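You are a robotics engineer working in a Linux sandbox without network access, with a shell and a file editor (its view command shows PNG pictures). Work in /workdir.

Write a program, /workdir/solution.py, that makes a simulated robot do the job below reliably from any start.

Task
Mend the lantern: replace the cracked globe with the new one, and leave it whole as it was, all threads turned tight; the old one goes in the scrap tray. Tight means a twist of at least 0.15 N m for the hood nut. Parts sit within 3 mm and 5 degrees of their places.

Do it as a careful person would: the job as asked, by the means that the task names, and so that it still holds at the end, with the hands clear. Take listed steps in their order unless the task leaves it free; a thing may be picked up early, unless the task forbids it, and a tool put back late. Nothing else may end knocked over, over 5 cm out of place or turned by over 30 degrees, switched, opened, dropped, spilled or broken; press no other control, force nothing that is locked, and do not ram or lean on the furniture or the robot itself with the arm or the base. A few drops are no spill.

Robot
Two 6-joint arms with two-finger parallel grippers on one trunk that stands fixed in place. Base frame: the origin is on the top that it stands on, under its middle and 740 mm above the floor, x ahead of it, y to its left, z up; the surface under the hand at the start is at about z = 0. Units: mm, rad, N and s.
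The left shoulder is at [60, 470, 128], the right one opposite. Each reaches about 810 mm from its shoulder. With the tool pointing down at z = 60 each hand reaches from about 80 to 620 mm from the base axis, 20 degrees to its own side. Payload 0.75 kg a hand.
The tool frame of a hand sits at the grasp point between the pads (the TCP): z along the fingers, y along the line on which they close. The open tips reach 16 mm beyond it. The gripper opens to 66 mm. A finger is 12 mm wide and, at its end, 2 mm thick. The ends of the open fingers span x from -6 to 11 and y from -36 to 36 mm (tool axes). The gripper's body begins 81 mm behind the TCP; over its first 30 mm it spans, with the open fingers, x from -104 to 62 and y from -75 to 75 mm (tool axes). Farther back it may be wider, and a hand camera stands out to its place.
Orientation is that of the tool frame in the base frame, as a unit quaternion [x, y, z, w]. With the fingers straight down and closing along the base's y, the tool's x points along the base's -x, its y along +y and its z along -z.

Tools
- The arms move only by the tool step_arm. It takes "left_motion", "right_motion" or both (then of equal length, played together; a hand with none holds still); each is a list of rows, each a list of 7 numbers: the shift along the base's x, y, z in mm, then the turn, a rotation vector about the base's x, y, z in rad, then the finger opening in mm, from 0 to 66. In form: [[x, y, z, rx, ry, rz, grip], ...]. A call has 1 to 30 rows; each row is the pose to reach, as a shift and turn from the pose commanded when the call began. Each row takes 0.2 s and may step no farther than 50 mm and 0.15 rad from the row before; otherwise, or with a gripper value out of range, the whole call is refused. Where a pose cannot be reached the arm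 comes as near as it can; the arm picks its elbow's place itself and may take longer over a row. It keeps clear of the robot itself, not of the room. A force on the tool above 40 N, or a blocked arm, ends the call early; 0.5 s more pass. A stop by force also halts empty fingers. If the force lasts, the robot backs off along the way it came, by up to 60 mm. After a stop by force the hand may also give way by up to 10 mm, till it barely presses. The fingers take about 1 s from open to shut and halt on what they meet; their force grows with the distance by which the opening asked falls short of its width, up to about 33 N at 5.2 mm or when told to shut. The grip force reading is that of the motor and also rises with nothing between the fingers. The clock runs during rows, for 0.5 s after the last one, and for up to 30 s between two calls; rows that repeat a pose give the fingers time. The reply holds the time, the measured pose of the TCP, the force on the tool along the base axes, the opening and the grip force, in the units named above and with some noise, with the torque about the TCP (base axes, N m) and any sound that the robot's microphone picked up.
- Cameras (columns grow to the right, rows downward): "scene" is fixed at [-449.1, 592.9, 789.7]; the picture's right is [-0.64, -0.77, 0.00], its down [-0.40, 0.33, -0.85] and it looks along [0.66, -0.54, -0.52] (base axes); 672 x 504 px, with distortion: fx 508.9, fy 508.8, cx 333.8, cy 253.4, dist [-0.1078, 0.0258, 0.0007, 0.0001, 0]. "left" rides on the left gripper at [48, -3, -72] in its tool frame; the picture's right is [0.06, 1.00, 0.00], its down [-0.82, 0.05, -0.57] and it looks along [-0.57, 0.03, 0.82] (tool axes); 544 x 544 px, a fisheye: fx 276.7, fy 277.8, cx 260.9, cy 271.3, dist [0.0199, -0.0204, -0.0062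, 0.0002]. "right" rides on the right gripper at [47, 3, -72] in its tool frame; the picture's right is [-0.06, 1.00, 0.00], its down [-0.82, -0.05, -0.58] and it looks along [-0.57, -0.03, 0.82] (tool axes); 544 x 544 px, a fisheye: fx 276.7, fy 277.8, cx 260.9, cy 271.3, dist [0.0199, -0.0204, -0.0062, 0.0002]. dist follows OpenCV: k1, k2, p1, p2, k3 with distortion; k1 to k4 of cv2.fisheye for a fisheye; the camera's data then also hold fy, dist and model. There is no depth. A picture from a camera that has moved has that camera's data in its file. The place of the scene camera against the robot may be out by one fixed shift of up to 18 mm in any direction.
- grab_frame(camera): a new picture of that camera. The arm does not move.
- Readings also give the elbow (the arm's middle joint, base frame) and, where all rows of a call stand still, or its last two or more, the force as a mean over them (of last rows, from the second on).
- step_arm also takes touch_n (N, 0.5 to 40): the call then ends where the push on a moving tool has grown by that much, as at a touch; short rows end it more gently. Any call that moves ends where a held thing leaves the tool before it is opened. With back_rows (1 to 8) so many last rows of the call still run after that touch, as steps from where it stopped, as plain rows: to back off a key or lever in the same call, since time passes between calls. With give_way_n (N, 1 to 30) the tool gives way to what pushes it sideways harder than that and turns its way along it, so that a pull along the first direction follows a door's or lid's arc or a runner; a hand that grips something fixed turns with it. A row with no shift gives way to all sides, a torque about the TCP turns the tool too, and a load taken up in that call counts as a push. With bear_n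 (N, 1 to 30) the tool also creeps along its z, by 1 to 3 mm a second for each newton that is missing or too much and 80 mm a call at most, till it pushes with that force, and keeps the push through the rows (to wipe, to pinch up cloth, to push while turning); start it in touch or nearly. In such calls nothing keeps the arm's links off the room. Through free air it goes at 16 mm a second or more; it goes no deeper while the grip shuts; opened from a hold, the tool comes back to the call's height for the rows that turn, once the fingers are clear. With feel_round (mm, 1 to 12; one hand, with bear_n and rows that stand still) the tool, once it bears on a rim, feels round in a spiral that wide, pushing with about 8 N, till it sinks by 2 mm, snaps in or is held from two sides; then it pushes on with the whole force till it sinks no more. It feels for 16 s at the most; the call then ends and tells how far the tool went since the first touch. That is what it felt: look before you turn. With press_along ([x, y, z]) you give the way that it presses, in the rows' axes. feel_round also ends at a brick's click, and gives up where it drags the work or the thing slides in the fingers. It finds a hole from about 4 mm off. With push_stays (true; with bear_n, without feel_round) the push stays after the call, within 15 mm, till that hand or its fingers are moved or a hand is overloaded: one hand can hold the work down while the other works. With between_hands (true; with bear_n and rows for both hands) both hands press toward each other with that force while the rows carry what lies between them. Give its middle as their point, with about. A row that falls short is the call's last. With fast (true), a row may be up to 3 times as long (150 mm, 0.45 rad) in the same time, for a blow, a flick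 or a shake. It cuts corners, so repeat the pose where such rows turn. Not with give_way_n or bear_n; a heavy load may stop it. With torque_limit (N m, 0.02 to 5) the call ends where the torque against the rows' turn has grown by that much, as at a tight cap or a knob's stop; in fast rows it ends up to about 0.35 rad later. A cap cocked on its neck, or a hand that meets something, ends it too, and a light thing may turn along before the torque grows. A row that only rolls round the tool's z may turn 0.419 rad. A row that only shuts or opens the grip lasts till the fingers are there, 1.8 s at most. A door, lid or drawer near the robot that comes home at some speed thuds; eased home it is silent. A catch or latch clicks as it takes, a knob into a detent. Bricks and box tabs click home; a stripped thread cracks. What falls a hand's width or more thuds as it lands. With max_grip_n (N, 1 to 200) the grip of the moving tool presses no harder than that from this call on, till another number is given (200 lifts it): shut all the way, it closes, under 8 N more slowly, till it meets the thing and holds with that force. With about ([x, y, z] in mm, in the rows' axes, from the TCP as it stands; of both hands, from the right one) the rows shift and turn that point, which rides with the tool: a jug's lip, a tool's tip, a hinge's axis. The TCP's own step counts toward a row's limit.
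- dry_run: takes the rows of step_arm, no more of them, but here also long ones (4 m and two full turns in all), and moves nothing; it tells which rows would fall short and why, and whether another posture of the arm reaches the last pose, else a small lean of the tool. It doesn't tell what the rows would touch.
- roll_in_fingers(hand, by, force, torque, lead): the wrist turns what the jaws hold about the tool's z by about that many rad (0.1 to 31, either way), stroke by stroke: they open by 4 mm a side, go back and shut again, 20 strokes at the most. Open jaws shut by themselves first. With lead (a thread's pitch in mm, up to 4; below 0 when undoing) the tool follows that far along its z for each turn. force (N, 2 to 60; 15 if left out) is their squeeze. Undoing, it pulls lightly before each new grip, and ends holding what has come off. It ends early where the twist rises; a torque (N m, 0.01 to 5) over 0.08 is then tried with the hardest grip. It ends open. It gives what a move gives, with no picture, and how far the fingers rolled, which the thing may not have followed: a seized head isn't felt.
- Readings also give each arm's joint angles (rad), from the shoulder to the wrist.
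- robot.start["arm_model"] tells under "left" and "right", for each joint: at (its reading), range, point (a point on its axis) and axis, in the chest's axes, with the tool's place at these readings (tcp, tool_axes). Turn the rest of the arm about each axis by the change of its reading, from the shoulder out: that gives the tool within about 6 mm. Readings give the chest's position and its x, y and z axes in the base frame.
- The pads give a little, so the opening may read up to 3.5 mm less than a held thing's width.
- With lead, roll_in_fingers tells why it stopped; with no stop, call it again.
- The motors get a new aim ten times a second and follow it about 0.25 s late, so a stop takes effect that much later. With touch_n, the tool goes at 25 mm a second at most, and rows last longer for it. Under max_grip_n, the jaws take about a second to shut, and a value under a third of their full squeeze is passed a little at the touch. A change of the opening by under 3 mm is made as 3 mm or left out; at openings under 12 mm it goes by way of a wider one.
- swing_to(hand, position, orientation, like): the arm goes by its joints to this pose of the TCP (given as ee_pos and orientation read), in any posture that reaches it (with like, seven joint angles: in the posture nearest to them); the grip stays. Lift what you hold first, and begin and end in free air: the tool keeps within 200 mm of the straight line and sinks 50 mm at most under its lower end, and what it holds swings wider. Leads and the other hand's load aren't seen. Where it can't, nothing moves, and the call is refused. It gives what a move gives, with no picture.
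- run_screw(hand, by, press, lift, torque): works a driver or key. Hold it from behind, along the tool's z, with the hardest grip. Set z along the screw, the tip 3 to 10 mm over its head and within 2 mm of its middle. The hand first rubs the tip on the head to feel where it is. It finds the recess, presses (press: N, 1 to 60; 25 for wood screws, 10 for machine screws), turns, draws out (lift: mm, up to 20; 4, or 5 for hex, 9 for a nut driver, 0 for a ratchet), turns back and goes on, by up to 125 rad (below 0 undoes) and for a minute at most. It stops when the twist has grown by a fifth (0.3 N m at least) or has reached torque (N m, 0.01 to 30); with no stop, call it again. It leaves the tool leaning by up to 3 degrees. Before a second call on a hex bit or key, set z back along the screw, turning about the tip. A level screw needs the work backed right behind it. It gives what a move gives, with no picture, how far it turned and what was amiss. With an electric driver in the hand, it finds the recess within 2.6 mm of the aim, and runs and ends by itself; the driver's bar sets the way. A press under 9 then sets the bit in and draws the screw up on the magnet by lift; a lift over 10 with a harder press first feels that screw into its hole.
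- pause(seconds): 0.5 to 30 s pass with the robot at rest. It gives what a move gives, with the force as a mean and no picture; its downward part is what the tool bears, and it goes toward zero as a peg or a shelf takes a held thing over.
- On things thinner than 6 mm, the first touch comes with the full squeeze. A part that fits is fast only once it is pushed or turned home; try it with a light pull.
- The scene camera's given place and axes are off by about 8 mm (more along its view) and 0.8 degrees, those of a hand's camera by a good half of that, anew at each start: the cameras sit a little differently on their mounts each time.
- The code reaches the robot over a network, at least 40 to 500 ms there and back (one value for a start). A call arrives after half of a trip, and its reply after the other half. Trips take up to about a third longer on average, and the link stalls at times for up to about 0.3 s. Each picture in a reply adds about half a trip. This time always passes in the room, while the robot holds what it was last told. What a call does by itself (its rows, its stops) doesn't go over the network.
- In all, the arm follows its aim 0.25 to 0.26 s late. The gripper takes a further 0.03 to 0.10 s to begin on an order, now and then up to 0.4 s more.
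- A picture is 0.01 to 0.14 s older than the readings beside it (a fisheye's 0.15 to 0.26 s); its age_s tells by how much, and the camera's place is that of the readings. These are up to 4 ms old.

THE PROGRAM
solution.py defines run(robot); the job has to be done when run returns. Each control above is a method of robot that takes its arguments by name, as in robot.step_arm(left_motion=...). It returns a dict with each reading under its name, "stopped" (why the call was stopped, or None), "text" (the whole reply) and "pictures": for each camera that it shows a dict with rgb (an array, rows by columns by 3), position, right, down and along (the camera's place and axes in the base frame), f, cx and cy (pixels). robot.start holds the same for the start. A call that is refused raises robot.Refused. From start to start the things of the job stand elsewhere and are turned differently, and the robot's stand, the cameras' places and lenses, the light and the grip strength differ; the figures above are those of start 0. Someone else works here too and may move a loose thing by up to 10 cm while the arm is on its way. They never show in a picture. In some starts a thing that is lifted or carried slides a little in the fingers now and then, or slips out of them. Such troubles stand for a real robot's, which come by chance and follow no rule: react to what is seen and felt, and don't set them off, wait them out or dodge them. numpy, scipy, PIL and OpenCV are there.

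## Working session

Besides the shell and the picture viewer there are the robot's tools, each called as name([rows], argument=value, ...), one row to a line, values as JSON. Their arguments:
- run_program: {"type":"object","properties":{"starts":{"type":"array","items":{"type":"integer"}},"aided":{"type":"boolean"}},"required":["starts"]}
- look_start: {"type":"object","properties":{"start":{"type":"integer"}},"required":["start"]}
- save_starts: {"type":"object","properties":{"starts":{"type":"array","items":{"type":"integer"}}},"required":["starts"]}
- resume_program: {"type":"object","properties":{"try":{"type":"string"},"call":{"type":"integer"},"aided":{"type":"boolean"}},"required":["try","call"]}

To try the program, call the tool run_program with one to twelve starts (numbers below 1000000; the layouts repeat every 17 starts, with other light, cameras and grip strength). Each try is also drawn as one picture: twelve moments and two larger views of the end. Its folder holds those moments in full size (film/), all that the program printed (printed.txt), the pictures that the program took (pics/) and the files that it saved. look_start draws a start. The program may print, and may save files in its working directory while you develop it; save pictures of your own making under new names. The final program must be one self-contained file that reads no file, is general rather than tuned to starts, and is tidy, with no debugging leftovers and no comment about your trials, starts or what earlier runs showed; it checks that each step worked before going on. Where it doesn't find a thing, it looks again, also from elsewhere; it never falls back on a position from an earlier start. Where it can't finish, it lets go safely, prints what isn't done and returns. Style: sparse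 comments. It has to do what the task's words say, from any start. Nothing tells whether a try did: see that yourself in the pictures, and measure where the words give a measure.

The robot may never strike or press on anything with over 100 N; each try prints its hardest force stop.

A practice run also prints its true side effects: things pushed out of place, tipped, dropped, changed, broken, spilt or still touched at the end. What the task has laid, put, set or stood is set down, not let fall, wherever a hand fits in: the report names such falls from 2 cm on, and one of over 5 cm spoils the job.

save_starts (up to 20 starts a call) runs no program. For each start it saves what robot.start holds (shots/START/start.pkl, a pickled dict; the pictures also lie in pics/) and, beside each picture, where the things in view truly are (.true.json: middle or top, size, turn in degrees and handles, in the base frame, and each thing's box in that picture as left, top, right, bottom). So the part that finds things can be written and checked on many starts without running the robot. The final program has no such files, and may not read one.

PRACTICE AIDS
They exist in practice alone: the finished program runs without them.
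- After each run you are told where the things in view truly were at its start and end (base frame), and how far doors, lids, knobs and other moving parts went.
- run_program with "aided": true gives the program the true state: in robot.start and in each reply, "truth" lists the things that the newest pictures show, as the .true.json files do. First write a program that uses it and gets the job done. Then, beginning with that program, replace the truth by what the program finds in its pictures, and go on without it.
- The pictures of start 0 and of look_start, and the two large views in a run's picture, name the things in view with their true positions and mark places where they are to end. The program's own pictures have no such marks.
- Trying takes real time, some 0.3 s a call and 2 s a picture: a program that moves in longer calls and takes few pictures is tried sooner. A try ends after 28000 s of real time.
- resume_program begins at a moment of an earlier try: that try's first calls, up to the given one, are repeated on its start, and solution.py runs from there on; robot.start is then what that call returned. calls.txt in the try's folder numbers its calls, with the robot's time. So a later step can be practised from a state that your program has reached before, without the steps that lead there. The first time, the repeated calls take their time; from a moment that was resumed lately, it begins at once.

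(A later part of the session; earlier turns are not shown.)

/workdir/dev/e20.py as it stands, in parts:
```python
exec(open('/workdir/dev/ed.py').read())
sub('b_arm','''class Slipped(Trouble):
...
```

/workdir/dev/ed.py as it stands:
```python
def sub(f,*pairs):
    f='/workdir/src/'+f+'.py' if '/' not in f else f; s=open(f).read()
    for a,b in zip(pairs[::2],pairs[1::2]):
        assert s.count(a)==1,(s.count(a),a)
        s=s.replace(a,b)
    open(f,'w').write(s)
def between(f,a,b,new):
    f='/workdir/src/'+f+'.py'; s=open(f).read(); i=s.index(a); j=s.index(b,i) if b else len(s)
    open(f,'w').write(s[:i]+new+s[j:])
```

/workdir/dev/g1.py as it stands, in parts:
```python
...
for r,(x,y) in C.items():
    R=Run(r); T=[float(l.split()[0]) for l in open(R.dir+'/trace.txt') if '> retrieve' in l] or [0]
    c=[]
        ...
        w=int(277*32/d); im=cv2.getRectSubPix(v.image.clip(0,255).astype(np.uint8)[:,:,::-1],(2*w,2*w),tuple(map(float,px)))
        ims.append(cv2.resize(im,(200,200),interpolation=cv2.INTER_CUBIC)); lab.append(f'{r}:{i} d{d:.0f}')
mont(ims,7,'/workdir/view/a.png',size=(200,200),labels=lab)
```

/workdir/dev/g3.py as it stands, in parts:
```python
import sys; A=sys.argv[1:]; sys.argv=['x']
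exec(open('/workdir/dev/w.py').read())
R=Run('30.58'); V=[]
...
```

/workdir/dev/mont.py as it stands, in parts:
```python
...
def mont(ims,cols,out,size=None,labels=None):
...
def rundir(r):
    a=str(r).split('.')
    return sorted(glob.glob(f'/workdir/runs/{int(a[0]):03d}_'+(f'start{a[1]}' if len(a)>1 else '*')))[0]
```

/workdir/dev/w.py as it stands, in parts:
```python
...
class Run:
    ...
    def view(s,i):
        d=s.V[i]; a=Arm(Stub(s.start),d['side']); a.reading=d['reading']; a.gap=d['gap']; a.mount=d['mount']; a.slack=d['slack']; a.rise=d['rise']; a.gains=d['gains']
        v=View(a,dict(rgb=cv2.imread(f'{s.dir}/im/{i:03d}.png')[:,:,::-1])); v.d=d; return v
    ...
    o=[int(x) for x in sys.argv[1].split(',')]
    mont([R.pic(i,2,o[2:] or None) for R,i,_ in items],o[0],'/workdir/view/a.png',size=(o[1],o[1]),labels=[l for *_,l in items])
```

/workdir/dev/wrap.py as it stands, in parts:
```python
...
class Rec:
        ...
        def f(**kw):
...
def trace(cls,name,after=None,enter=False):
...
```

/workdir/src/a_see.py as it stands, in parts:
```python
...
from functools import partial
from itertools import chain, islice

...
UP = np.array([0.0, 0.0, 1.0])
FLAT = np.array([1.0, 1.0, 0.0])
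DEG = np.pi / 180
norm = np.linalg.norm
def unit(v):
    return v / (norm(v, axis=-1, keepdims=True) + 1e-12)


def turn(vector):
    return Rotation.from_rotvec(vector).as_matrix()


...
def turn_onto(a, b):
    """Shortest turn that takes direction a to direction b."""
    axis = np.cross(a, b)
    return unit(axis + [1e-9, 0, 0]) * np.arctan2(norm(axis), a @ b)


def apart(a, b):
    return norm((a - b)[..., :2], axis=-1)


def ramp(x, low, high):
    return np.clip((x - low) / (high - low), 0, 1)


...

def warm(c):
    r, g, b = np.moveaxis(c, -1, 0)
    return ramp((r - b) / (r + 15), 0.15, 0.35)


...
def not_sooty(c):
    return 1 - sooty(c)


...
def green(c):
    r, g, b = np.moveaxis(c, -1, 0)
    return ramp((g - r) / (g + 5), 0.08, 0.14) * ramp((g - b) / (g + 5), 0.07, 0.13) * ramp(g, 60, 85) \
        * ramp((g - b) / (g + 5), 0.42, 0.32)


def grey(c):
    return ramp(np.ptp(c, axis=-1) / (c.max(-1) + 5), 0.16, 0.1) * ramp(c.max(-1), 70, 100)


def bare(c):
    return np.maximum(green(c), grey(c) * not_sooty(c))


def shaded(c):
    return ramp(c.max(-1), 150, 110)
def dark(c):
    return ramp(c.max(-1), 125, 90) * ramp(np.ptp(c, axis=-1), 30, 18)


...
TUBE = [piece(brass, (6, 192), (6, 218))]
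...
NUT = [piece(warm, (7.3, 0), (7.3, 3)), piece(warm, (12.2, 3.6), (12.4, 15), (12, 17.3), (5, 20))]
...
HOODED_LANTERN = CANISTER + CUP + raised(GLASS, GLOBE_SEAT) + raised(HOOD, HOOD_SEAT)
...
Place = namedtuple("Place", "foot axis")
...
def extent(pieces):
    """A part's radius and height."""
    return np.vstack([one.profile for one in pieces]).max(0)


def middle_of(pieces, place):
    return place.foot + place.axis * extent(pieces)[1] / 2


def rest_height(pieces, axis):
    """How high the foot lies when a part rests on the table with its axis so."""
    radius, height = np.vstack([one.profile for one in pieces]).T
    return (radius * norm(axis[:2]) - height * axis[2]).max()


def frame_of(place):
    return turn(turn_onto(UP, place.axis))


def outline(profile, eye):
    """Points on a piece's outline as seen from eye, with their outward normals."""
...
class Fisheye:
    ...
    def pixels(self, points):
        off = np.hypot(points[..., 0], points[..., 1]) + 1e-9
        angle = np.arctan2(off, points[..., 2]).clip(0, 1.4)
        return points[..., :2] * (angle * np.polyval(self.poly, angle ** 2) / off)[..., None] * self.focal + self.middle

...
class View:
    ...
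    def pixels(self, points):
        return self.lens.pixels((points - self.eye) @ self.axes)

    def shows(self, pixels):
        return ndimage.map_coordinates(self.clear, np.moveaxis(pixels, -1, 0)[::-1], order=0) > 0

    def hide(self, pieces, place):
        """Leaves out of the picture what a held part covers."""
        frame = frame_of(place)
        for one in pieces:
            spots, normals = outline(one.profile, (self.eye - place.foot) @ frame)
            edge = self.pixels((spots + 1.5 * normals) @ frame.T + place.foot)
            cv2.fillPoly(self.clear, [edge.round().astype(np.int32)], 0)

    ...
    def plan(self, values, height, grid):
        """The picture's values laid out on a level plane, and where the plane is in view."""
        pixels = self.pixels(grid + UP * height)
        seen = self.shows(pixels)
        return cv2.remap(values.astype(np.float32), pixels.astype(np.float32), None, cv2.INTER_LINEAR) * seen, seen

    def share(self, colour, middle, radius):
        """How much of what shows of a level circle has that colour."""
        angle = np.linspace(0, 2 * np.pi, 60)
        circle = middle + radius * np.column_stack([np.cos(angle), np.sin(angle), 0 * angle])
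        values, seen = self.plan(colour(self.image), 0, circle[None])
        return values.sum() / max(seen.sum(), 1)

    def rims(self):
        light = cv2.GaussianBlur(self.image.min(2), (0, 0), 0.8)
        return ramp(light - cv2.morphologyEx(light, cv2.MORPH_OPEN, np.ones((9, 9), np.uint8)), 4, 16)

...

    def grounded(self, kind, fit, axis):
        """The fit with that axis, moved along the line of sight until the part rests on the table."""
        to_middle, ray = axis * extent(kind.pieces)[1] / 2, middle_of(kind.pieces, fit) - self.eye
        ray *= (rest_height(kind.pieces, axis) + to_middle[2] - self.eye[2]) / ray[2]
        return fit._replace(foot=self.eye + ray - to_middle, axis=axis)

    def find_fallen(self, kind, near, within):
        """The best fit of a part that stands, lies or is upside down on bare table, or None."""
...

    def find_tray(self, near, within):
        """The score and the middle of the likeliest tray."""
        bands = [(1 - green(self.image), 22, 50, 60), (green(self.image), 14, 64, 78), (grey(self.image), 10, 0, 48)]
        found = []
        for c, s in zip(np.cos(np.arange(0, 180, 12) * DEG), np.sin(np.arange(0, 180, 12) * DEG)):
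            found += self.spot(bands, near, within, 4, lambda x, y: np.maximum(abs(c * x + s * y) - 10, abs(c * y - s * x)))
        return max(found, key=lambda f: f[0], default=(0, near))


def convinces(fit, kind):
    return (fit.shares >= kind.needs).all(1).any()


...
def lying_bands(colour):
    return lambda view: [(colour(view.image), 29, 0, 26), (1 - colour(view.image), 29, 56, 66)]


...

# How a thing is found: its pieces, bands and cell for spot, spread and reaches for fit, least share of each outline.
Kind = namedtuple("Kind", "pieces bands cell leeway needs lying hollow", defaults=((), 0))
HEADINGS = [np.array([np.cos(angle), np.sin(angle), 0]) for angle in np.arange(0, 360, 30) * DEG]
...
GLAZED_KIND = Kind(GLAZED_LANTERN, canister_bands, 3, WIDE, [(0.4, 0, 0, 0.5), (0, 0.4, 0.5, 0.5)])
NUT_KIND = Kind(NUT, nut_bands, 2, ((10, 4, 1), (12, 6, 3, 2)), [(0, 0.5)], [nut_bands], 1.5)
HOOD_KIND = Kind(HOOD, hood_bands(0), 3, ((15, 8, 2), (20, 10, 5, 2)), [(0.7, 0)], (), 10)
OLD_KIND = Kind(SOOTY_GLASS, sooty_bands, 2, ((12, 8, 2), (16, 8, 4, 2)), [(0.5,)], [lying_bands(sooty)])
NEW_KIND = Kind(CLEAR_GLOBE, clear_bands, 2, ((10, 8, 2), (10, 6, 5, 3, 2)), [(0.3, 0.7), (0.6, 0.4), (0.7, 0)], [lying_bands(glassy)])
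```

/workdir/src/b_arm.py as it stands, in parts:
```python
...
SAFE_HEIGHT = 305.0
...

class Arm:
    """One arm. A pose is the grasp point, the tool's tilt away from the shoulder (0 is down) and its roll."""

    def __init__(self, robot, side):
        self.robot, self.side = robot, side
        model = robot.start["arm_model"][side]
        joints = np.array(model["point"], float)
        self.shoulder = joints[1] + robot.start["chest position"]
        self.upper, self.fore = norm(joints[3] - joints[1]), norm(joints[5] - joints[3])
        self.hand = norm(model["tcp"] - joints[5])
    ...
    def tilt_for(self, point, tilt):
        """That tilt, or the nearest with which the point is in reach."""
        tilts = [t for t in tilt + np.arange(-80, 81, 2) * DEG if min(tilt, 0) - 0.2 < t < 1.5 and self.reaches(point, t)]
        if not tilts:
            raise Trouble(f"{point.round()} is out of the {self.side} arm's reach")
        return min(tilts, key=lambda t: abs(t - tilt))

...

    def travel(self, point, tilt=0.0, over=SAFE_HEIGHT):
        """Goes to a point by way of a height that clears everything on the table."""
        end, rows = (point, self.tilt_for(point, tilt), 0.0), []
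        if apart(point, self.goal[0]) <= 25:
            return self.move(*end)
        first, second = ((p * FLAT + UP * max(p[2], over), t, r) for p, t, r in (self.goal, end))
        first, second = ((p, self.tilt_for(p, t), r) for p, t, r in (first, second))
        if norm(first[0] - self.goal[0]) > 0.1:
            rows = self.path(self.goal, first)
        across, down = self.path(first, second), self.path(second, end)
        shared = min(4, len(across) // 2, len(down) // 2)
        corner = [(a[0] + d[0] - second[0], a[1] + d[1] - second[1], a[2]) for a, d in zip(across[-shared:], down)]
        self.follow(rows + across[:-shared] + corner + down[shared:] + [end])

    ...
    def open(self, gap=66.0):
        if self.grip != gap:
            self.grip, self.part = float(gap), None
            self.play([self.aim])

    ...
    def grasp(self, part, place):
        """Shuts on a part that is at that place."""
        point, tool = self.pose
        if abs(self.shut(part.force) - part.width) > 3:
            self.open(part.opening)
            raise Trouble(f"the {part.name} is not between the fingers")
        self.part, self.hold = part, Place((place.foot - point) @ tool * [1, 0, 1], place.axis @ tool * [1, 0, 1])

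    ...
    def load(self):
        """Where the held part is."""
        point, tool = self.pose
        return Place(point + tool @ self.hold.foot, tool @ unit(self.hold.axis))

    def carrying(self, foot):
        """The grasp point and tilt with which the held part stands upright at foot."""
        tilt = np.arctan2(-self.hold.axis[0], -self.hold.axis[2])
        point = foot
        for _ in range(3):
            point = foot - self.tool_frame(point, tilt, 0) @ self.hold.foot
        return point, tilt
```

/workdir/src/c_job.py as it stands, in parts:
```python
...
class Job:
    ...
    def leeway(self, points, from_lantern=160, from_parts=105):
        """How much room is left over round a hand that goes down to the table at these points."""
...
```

```bash
cd /workdir && cat > dev/g4.py <<'E'
import sys; A=sys.argv[1:]; sys.argv=['x']
exec(open('/workdir/dev/w.py').read())
R=Run('30.58')
def patch(v,p,r):
    a=np.linspace(-r,r,9); F=turn(turn_onto(UP,unit(v.eye-p))); g=np.array([p+F@[x,y,0] for x in a for y in a if np.hypot(x,y)<=r])
    return cv2.remap(v.image,v.pixels(g)[None].astype(np.float32),None,1)[0].max(1)
for i in range(13):
    v=R.view(i); f=v.find_fallen(NUT_KIND,np.array([-36.,-314,0]),40); m=middle_of(NUT,f); ax=-f.axis*np.sign(f.axis[1])
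    c=ax@unit(v.eye-m); e=m+10*ax*np.sign(c)
    print(i,'foot' if c<0 else 'dome',round(abs(c),2),np.percentile(patch(v,e,2.5),[0,10,25,50]).round())
ims=[];lab=[]
for r,(x,y,z) in {'31.83':(150,-60,20),'31.73':(438,-155,20),'31.76':(247,-250,20),'31.81':(24,-72,30),'31.69':(201,28,29),'31.71':(380,-377,29),'31.78':(-23,-255,29)}.items():
    R=Run(r); T=[float(l.split()[0]) for l in open(R.dir+'/trace.txt') if '> retrieve' in l] or [0]
    c=[]
    for i in range(R.n):
        if R.V[i]['time']<=T[0]: continue
        v=R.view(i); p=np.array([[x,y,z*1.]]); d=norm(v.eye-p[0]); px=v.pixels(p)[0]
        if v.shows(px[None])[0]: c.append((d,i,v,px))
    c.sort(key=lambda t:t[0])
    for d,i,v,px in c[:2]:
        w=int(277*90/d); im=cv2.getRectSubPix(v.image.clip(0,255).astype(np.uint8)[:,:,::-1],(2*w,2*w),tuple(map(float,px)))
        ims.append(cv2.resize(im,(200,200),interpolation=cv2.INTER_CUBIC)); lab.append(f'{r}:{i} d{d:.0f}')
mont(ims,7,'/workdir/view/a.png',size=(200,200),labels=lab)
E
python3 dev/g4.py
```

```text
0 dome 0.2 [86. 88. 89. 97.]
1 foot 0.2 [ 75.  78.  85. 111.]
2 foot 0.31 [48. 61. 68. 90.]
3 foot 0.11 [ 80.  84.  88. 115.]
4 foot 0.18 [ 75.  77.  82. 118.]
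5 dome 0.2 [ 86.  93. 102. 106.]
6 dome 0.23 [ 88.  94.  99. 102.]
7 dome 0.34 [84. 89. 92. 93.]
8 dome 0.43 [82. 91. 92. 93.]
9 dome 0.28 [79. 85. 94. 96.]
10 dome 0.33 [66. 77. 92. 93.]
11 foot 0.01 [ 80.  84.  89. 138.]
12 foot 0.04 [ 78.  81.  90. 149.]
```

View /workdir/view/a.png

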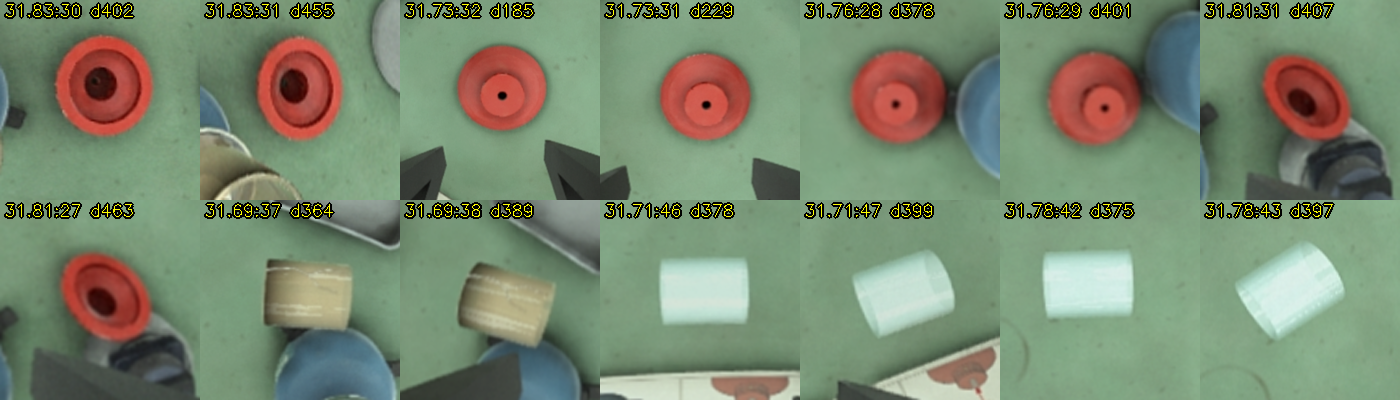

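```bash
cd /workdir && cat > dev/g4.py <<'E'
import sys; A=sys.argv[1:]; sys.argv=['x']
exec(open('/workdir/dev/w.py').read())
R=Run('30.58')
for i in range(13):
    v=R.view(i); f=v.find_fallen(NUT_KIND,np.array([-36.,-314,0]),40); m=middle_of(NUT,f); ax=-f.axis*np.sign(f.axis[1])
    c=ax@unit(v.eye-m); s=np.sign(c); e=v.eye-m; up=unit(e-ax*(e@ax)); side=np.cross(ax,up)
    out=[]
    for h in (5,6,7,8,9,10,11):
        P=np.array([m+s*ax*h+7.3*(up*np.cos(a)+side*np.sin(a)) for a in np.linspace(-.8,.8,9)])
        col=cv2.remap(v.image,v.pixels(P)[None].astype(np.float32),None,1)[0]; out.append(f'{col[:,0].mean():.0f}/{((col[:,0]-col[:,1])/col[:,0]).mean():.2f}')
    print(i,'foot' if c<0 else 'dome',round(abs(c),2),*out)
E
python3 dev/g4.py
```

```text
0 dome 0.2 183/0.12 100/0.24 72/0.21 91/0.04 89/0.01 87/-0.03 90/-0.12
1 foot 0.2 139/0.21 129/0.22 142/0.18 148/0.15 138/0.10 122/0.04 101/-0.05
2 foot 0.31 110/0.23 93/0.26 111/0.21 118/0.20 128/0.16 134/0.03 84/-0.04
3 foot 0.11 181/0.14 132/0.18 135/0.17 152/0.15 149/0.13 118/0.06 83/-0.12
4 foot 0.18 187/0.15 142/0.19 118/0.21 144/0.18 145/0.17 140/0.11 109/-0.02
5 dome 0.2 168/0.15 87/0.32 87/0.18 108/0.06 107/0.06 105/0.01 95/-0.11
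6 dome 0.23 75/0.36 65/0.22 95/0.03 100/0.03 103/0.03 103/-0.04 89/-0.14
7 dome 0.34 84/0.31 95/0.14 106/0.06 107/0.06 110/0.06 107/0.03 90/-0.04
8 dome 0.43 91/0.17 110/0.06 115/0.07 126/0.09 136/0.09 127/0.06 92/-0.02
9 dome 0.28 106/0.23 72/0.23 92/0.06 93/0.04 91/0.03 89/-0.01 87/-0.09
10 dome 0.33 69/0.38 92/0.08 101/0.05 107/0.07 112/0.07 105/0.02 88/-0.08
11 foot 0.01 199/0.13 187/0.13 156/0.17 160/0.16 154/0.14 112/0.04 73/-0.19
12 foot 0.04 186/0.15 183/0.14 139/0.18 149/0.15 149/0.15 125/0.08 73/-0.17
```

```bash
cd /workdir && cp -r src dev/src_031 && cat > dev/x1.py <<'E'
exec(open('/workdir/dev/ed.py').read())
sub('a_see',
'''def bare(c):
    return np.maximum(green(c), grey(c) * not_sooty(c))


''','',
'''def warm(c):''','''def golden(c):
    return ramp(1 - c[..., 1] / (c[..., 0] + 1), 0.07, 0.15)


def warm(c):''',
'''def frame_of(place):''','''def end_for_end(pieces, place):
    return Place(place.foot + place.axis * extent(pieces)[1], -place.axis)


def frame_of(place):''',
'"pieces bands cell leeway needs lying hollow", defaults=((), 0))','"pieces bands cell leeway needs lying hollow", defaults=(None, 0))',
'[(0, 0.5)], [nut_bands], 1.5)','[(0, 0.5)], nut_bands, 1.5)',
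'[lying_bands(sooty)]','lying_bands(sooty)','[lying_bands(glassy)]','lying_bands(glassy)',
'''# How a thing is found: its pieces, bands and cell for spot, spread and reaches for fit, least share of each outline.
''','''# How a thing is found: its pieces, bands and cell for spot, spread and reaches for fit, least share of each outline,
# its bands when it lies, and a radius within which its underside is dark.
''')
between('a_see','    def grounded(self','    def find_tray(self','''    def grounded(self, kind, place, axis):
        """The place with that axis, moved along the line of sight until the part rests on the table."""
        to_middle, ray = axis * extent(kind.pieces)[1] / 2, middle_of(kind.pieces, place) - self.eye
        ray *= (rest_height(kind.pieces, axis) + to_middle[2] - self.eye[2]) / ray[2]
        return Place(self.eye + ray - to_middle, axis)

    def find_fallen(self, kind, near, within, tray=None):
        """The place of a part that stands, lies or is upside down, on the bare table or in the tray; or None."""
        radius, height = extent(kind.pieces)
        spots = [spot for bands in {kind.bands, kind.lying} - {None} for _, spot in self.spot(bands(self), near, within, kind.cell)
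                 if self.share(green, spot + UP * height / 2, 1.3 * radius + 12) > 0.35
                 or tray is not None and apart(spot, tray) < 70]
        fits = []
        for spot, axis in product(spots, [UP, -UP] + HEADINGS * bool(kind.lying)):
            foot = spot - axis * FLAT * height / 2 + UP * rest_height(kind.pieces, axis)
            fit = self.fit(kind.pieces, Place(foot, axis), (radius / 2, radius / 2, 2 if axis[2] else 10), kind.leeway[1])
            fit = self.fit(kind.pieces, self.grounded(kind, fit, axis if axis[2] else unit(fit.axis * FLAT)),
                           (3, 3, 1 if axis[2] else 6), (6, 4, 2))
            if convinces(fit, kind) and abs(fit.foot[2] - rest_height(kind.pieces, fit.axis)) < 15:
                fits.append(fit)
        return self.right_way_round(kind, max(fits, key=lambda fit: fit.count * fit.shares.max())) if fits else None

    def right_way_round(self, kind, fit):
        """Tells a part's ends apart. A foot is hollow, and a lying nut's dome mirrors the table."""
        if abs(fit.axis[2]) > 0.7:
            place = self.grounded(kind, fit, UP)
            wrong = kind.hollow and self.share(shaded, end_for_end(kind.pieces, place).foot, kind.hollow) > 0.35
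        else:
            away = fit.axis @ (middle_of(kind.pieces, fit) - self.eye)
            place = self.grounded(kind, fit, unit(fit.axis * FLAT) * np.copysign(1, away))
            wrong = kind is NUT_KIND and self.share(golden, place.foot + 1.5 * place.axis + 7 * UP, 1) < 0.5
        return end_for_end(kind.pieces, place) if wrong else place

''')
sub('a_see','from itertools import chain, islice','from itertools import chain, islice, product')
sub('b_arm','''    def travel(self, point, tilt=0.0, over=SAFE_HEIGHT):
        """Goes to a point by way of a height that clears everything on the table."""
        end, rows = (point, self.tilt_for(point, tilt), 0.0), []
        if apart(point, self.goal[0]) <= 25:
''','''    def travel(self, point, tilt=0.0, roll=0.0, over=SAFE_HEIGHT):
        """Goes to a pose by way of a height that clears everything on the table."""
        end, rows = (point, self.tilt_for(point, tilt), roll), []
        if apart(point, self.goal[0]) <= 25 and abs(roll - self.goal[2]) < 0.5:
''',
'''part.width) > 3:
            self.open(part.opening)''','''part.width) > 5:
            self.open(part.opening)''',
'''        tilt = np.arctan2(-self.hold.axis[0], -self.hold.axis[2])
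        point = foot
''','''        point, tilt = foot, upright_tilt(self.hold.axis)
''',
'''class Arm:
''','''def upright_tilt(axis):
    """The tilt at which an unrolled hand holds a part upright, from the part's axis in the tool frame."""
    return np.arctan2(-axis[0], -axis[2])


class Arm:
''')
E
python3 dev/x1.py; cat > dev/e5.py <<'E'
import sys; A=sys.argv[1:]; sys.argv=['x']
exec(open('/workdir/dev/w.py').read())
C={'29.52':(NUT_KIND,208,-138,'D'),'29.53':(NUT_KIND,135,-183,'U'),'29.57':(NUT_KIND,125,-375,'D'),'29.58':(NUT_KIND,-36,-314,'L'),'30.58':(NUT_KIND,-36,-314,'L'),'29.60':(NUT_KIND,176,-448,'L'),'29.62':(NUT_KIND,-96,-116,'L'),'29.65':(NUT_KIND,0,-3000,'-'),
'31.68':(NUT_KIND,-149,-403,'U'),'31.69':(OLD_KIND,201,28,'L'),'31.71':(NEW_KIND,380,-377,'L'),'31.78':(NEW_KIND,-23,-255,'L'),'31.73':(HOOD_KIND,438,-155,'U'),'31.76':(HOOD_KIND,247,-250,'U'),'31.81':(HOOD_KIND,24,-72,'S'),'31.83':(HOOD_KIND,150,-60,'D'),'31.74':(OLD_KIND,213,49,'U')}
for r,(K,x,y,st) in C.items():
    if A and r not in A: continue
    R=Run(r); out=[]; t0=time.time(); n=0
    T=[float(l.split()[0]) for l in open(R.dir+'/trace.txt') if '> retrieve' in l] or [0]
    ck=pickle.load(open(max(glob.glob(rundir('29.58' if r=='30.58' else r)+'/ck_*'),key=lambda f:int(f.split('_')[-1][:-4])),'rb'))
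    for i in range(R.n):
        if R.V[i]['time']<=T[0]: continue
        v=R.view(i); v.hide(HOODED_LANTERN+TUBE,Place(ck['A'][v.arm.side=='left']['lantern'],UP)); f=v.find_fallen(K,v.eye*FLAT,450,None if K is NEW_KIND else ck['J']['tray']); n+=1
        vis=v.shows(v.pixels(np.array([[x,y,12.]])))[0]; d=norm(v.eye-[x,y,12])
        if f:
            e=middle_of(K.pieces,f)[:2]-[x,y]; s='U' if f.axis[2]>.5 else 'D' if f.axis[2]<-.5 else f'L{np.arctan2(f.axis[1],f.axis[0])/DEG:.0f}'
            out.append(f"{i}/{d:.0f}:{s}"+(f'({norm(e):.0f})' if norm(e)<40 else f' FALSE{(e+[x,y]).round()}'))
        elif vis and d<560: out.append(f'{i}/{d:.0f}:miss')
    print(r,st,f'{(time.time()-t0)/n:.1f}s',*out,flush=True)
E
python3 dev/e5.py
```

```text
29.52 D 0.9s 20/508:L30(7) 21/458:L165(6) 22/446:L14(5) 23/424:L-96(3) 24/428:L68(2) 25/482:L56(6) 28/579:L-10(24) 29/504:L2(14) 30/538:miss 32/386:L91(5) 33/410:L32(6)
29.53 U 1.0s 21/501:L52(9) 22/448:L116(5) 23/427:L175(6) 24/424:L-68(4) 25/439:L105(4) 29/601:L-141(36) 30/530:L-29(29) 33/383:L11(6) 34/405:L38(6)
29.57 D 0.9s 21/443:L-139(20) 22/429:L158(20) 23/429:L-44(22) 33/389:L-168(21) 34/383:L169(20)
29.58 L 0.5s 22/458:L-112(5) 32/376:L103(6) 33/400:L-161(3)
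30.58 L 2.2s 0/168:L-123(9) 1/161:L-122(10) 2/120:L-120(10) 3/160:L-118(9) 4/121:L-122(9) 5/162:L-123(9) 6/122:L-125(8) 7/159:L-122(8) 8/123:L57(8) 9/158:L-124(9) 10/122:L-117(8) 11/156:L-116(10) 12/120:L-119(10)
29.60 L 0.4s 20/425:L163(3) 21/438:L-41(2) 32/365:L-113(5) 33/399:L172(9)
29.62 L 0.5s 21/487:L-148(3) 22/488:L-52(2) 28/557:L117(12) 31/374:L124(5) 32/397:L116(5)
29.65 - 0.2s 33/3159:L62 FALSE[-231.    7.]
31.68 U 0.5s 25/382:L-90(6) 26/399:L134(7)
31.69 L 1.9s 32/558:L-175(4) 33/530:L15(5) 34/571:L-162(22) 35/501:L-166(15) 36/480:L16(16) 37/380:L15(7) 38/404:L-163(9)
31.71 L 3.7s 40/443:L-75(10) 41/465:L-78(13) 42/516:L-75(14) 45/791:L-2 FALSE[206. 155.] 46/395:L104(9) 47/415:L102(7)
31.78 L 3.2s 37/506:L-162(8) 38/463:L-160(12) 39/841:L19 FALSE[259. 245.] 40/737:L19 FALSE[262. 242.] 42/392:L-160(18) 43/413:L-161(12)Traceback (most recent call last):
  File "/workdir/dev/e5.py", line 12, in <module>
    v=R.view(i); v.hide(HOODED_LANTERN+TUBE,Place(ck['A'][v.arm.side=='left']['lantern'],UP)); f=v.find_fallen(K,v.eye*FLAT,450,None if K is NEW_KIND else ck['J']['tray']); n+=1
                                                                                                 ~~~~~~~~~~~~~^^^^^^^^^^^^^^^^^^^^^^^^^^^^^^^^^^^^^^^^^^^^^^^^^^^^^^^^^^^^^
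  File "a_see", line 498, in find_fallen
TypeError: 'tuple' object is not callable
```

```bash
cd /workdir && python3 - <<'E'
exec(open('/workdir/dev/ed.py').read())
sub('a_see','[(0.7, 0)], (), 10)','[(0.7, 0)], None, 10)')
between('a_see','    def share(self','    def rims(self','''    def share(self, colour, middle, radius, axis=UP):
        """How much of what shows of a circle has that colour."""
        angle = np.linspace(0, 2 * np.pi, 60)
        circle = radius * np.column_stack([np.cos(angle), np.sin(angle), 0 * angle]) @ frame_of(Place(middle, axis)).T
        values, seen = self.plan(colour(self.image), 0, middle + circle[None])
        return values.sum() / max(seen.sum(), 1)

''')
E
cat > dev/g4.py <<'E'
import sys; A=sys.argv[1:]; sys.argv=['x']
exec(open('/workdir/dev/w.py').read())
R=Run('30.58')
for i in range(13):
    v=R.view(i); f=v.find_fallen(NUT_KIND,np.array([-36.,-314,0]),40); m=middle_of(NUT,f); ax=-f.axis*np.sign(f.axis[1])
    c=ax@unit(v.eye-m); s=np.sign(c)
    print(i,'foot' if c<0 else 'dome',round(abs(c),2),*[np.array([v.share(golden,m+s*ax*h,r,ax) for h in (7.5,8,8.5,9,9.5)]) for r in (6,7.3,8.5)])
E
python3 dev/g4.py | sort -k2,2
```

```text
0 dome 0.2 [0.05 0.   0.   0.   0.  ] [0.13 0.01 0.   0.   0.  ] [0.22 0.03 0.   0.   0.  ]
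10 dome 0.33 [0.06 0.08 0.09 0.07 0.02] [0.04 0.05 0.07 0.07 0.05] [0.02 0.03 0.05 0.06 0.05]
5 dome 0.2 [0.11 0.04 0.04 0.03 0.01] [0.14 0.04 0.03 0.03 0.02] [0.2  0.05 0.02 0.03 0.02]
6 dome 0.23 [0.04 0.04 0.04 0.04 0.01] [0.02 0.01 0.02 0.03 0.02] [0.01 0.   0.01 0.02 0.02]
7 dome 0.34 [0.06 0.07 0.07 0.04 0.01] [0.04 0.04 0.05 0.05 0.03] [0.03 0.03 0.04 0.04 0.04]
8 dome 0.43 [0.16 0.16 0.15 0.1  0.03] [0.1  0.11 0.12 0.12 0.09] [0.06 0.07 0.09 0.1  0.1 ]
9 dome 0.28 [0.02 0.02 0.03 0.02 0.  ] [0.02 0.01 0.02 0.02 0.01] [0.03 0.01 0.01 0.02 0.01]
1 foot 0.2 [0.66 0.56 0.43 0.27 0.15] [0.49 0.39 0.29 0.2  0.14] [0.39 0.31 0.23 0.17 0.13]
11 foot 0.01 [0.99 0.99 0.98 0.91 0.65] [0.87 0.79 0.74 0.65 0.45] [0.63 0.59 0.56 0.5  0.35]
12 foot 0.04 [0.98 0.95 0.94 0.92 0.8 ] [0.82 0.72 0.73 0.69 0.58] [0.64 0.55 0.55 0.53 0.45]
2 foot 0.31 [0.6  0.55 0.52 0.26 0.03] [0.47 0.49 0.44 0.33 0.14] [0.32 0.35 0.29 0.27 0.23]
3 foot 0.11 [0.94 0.91 0.79 0.55 0.27] [0.73 0.69 0.57 0.39 0.2 ] [0.56 0.53 0.45 0.31 0.17]
4 foot 0.18 [1.   1.   0.94 0.73 0.47] [0.84 0.83 0.74 0.53 0.33] [0.64 0.62 0.54 0.37 0.27]
```

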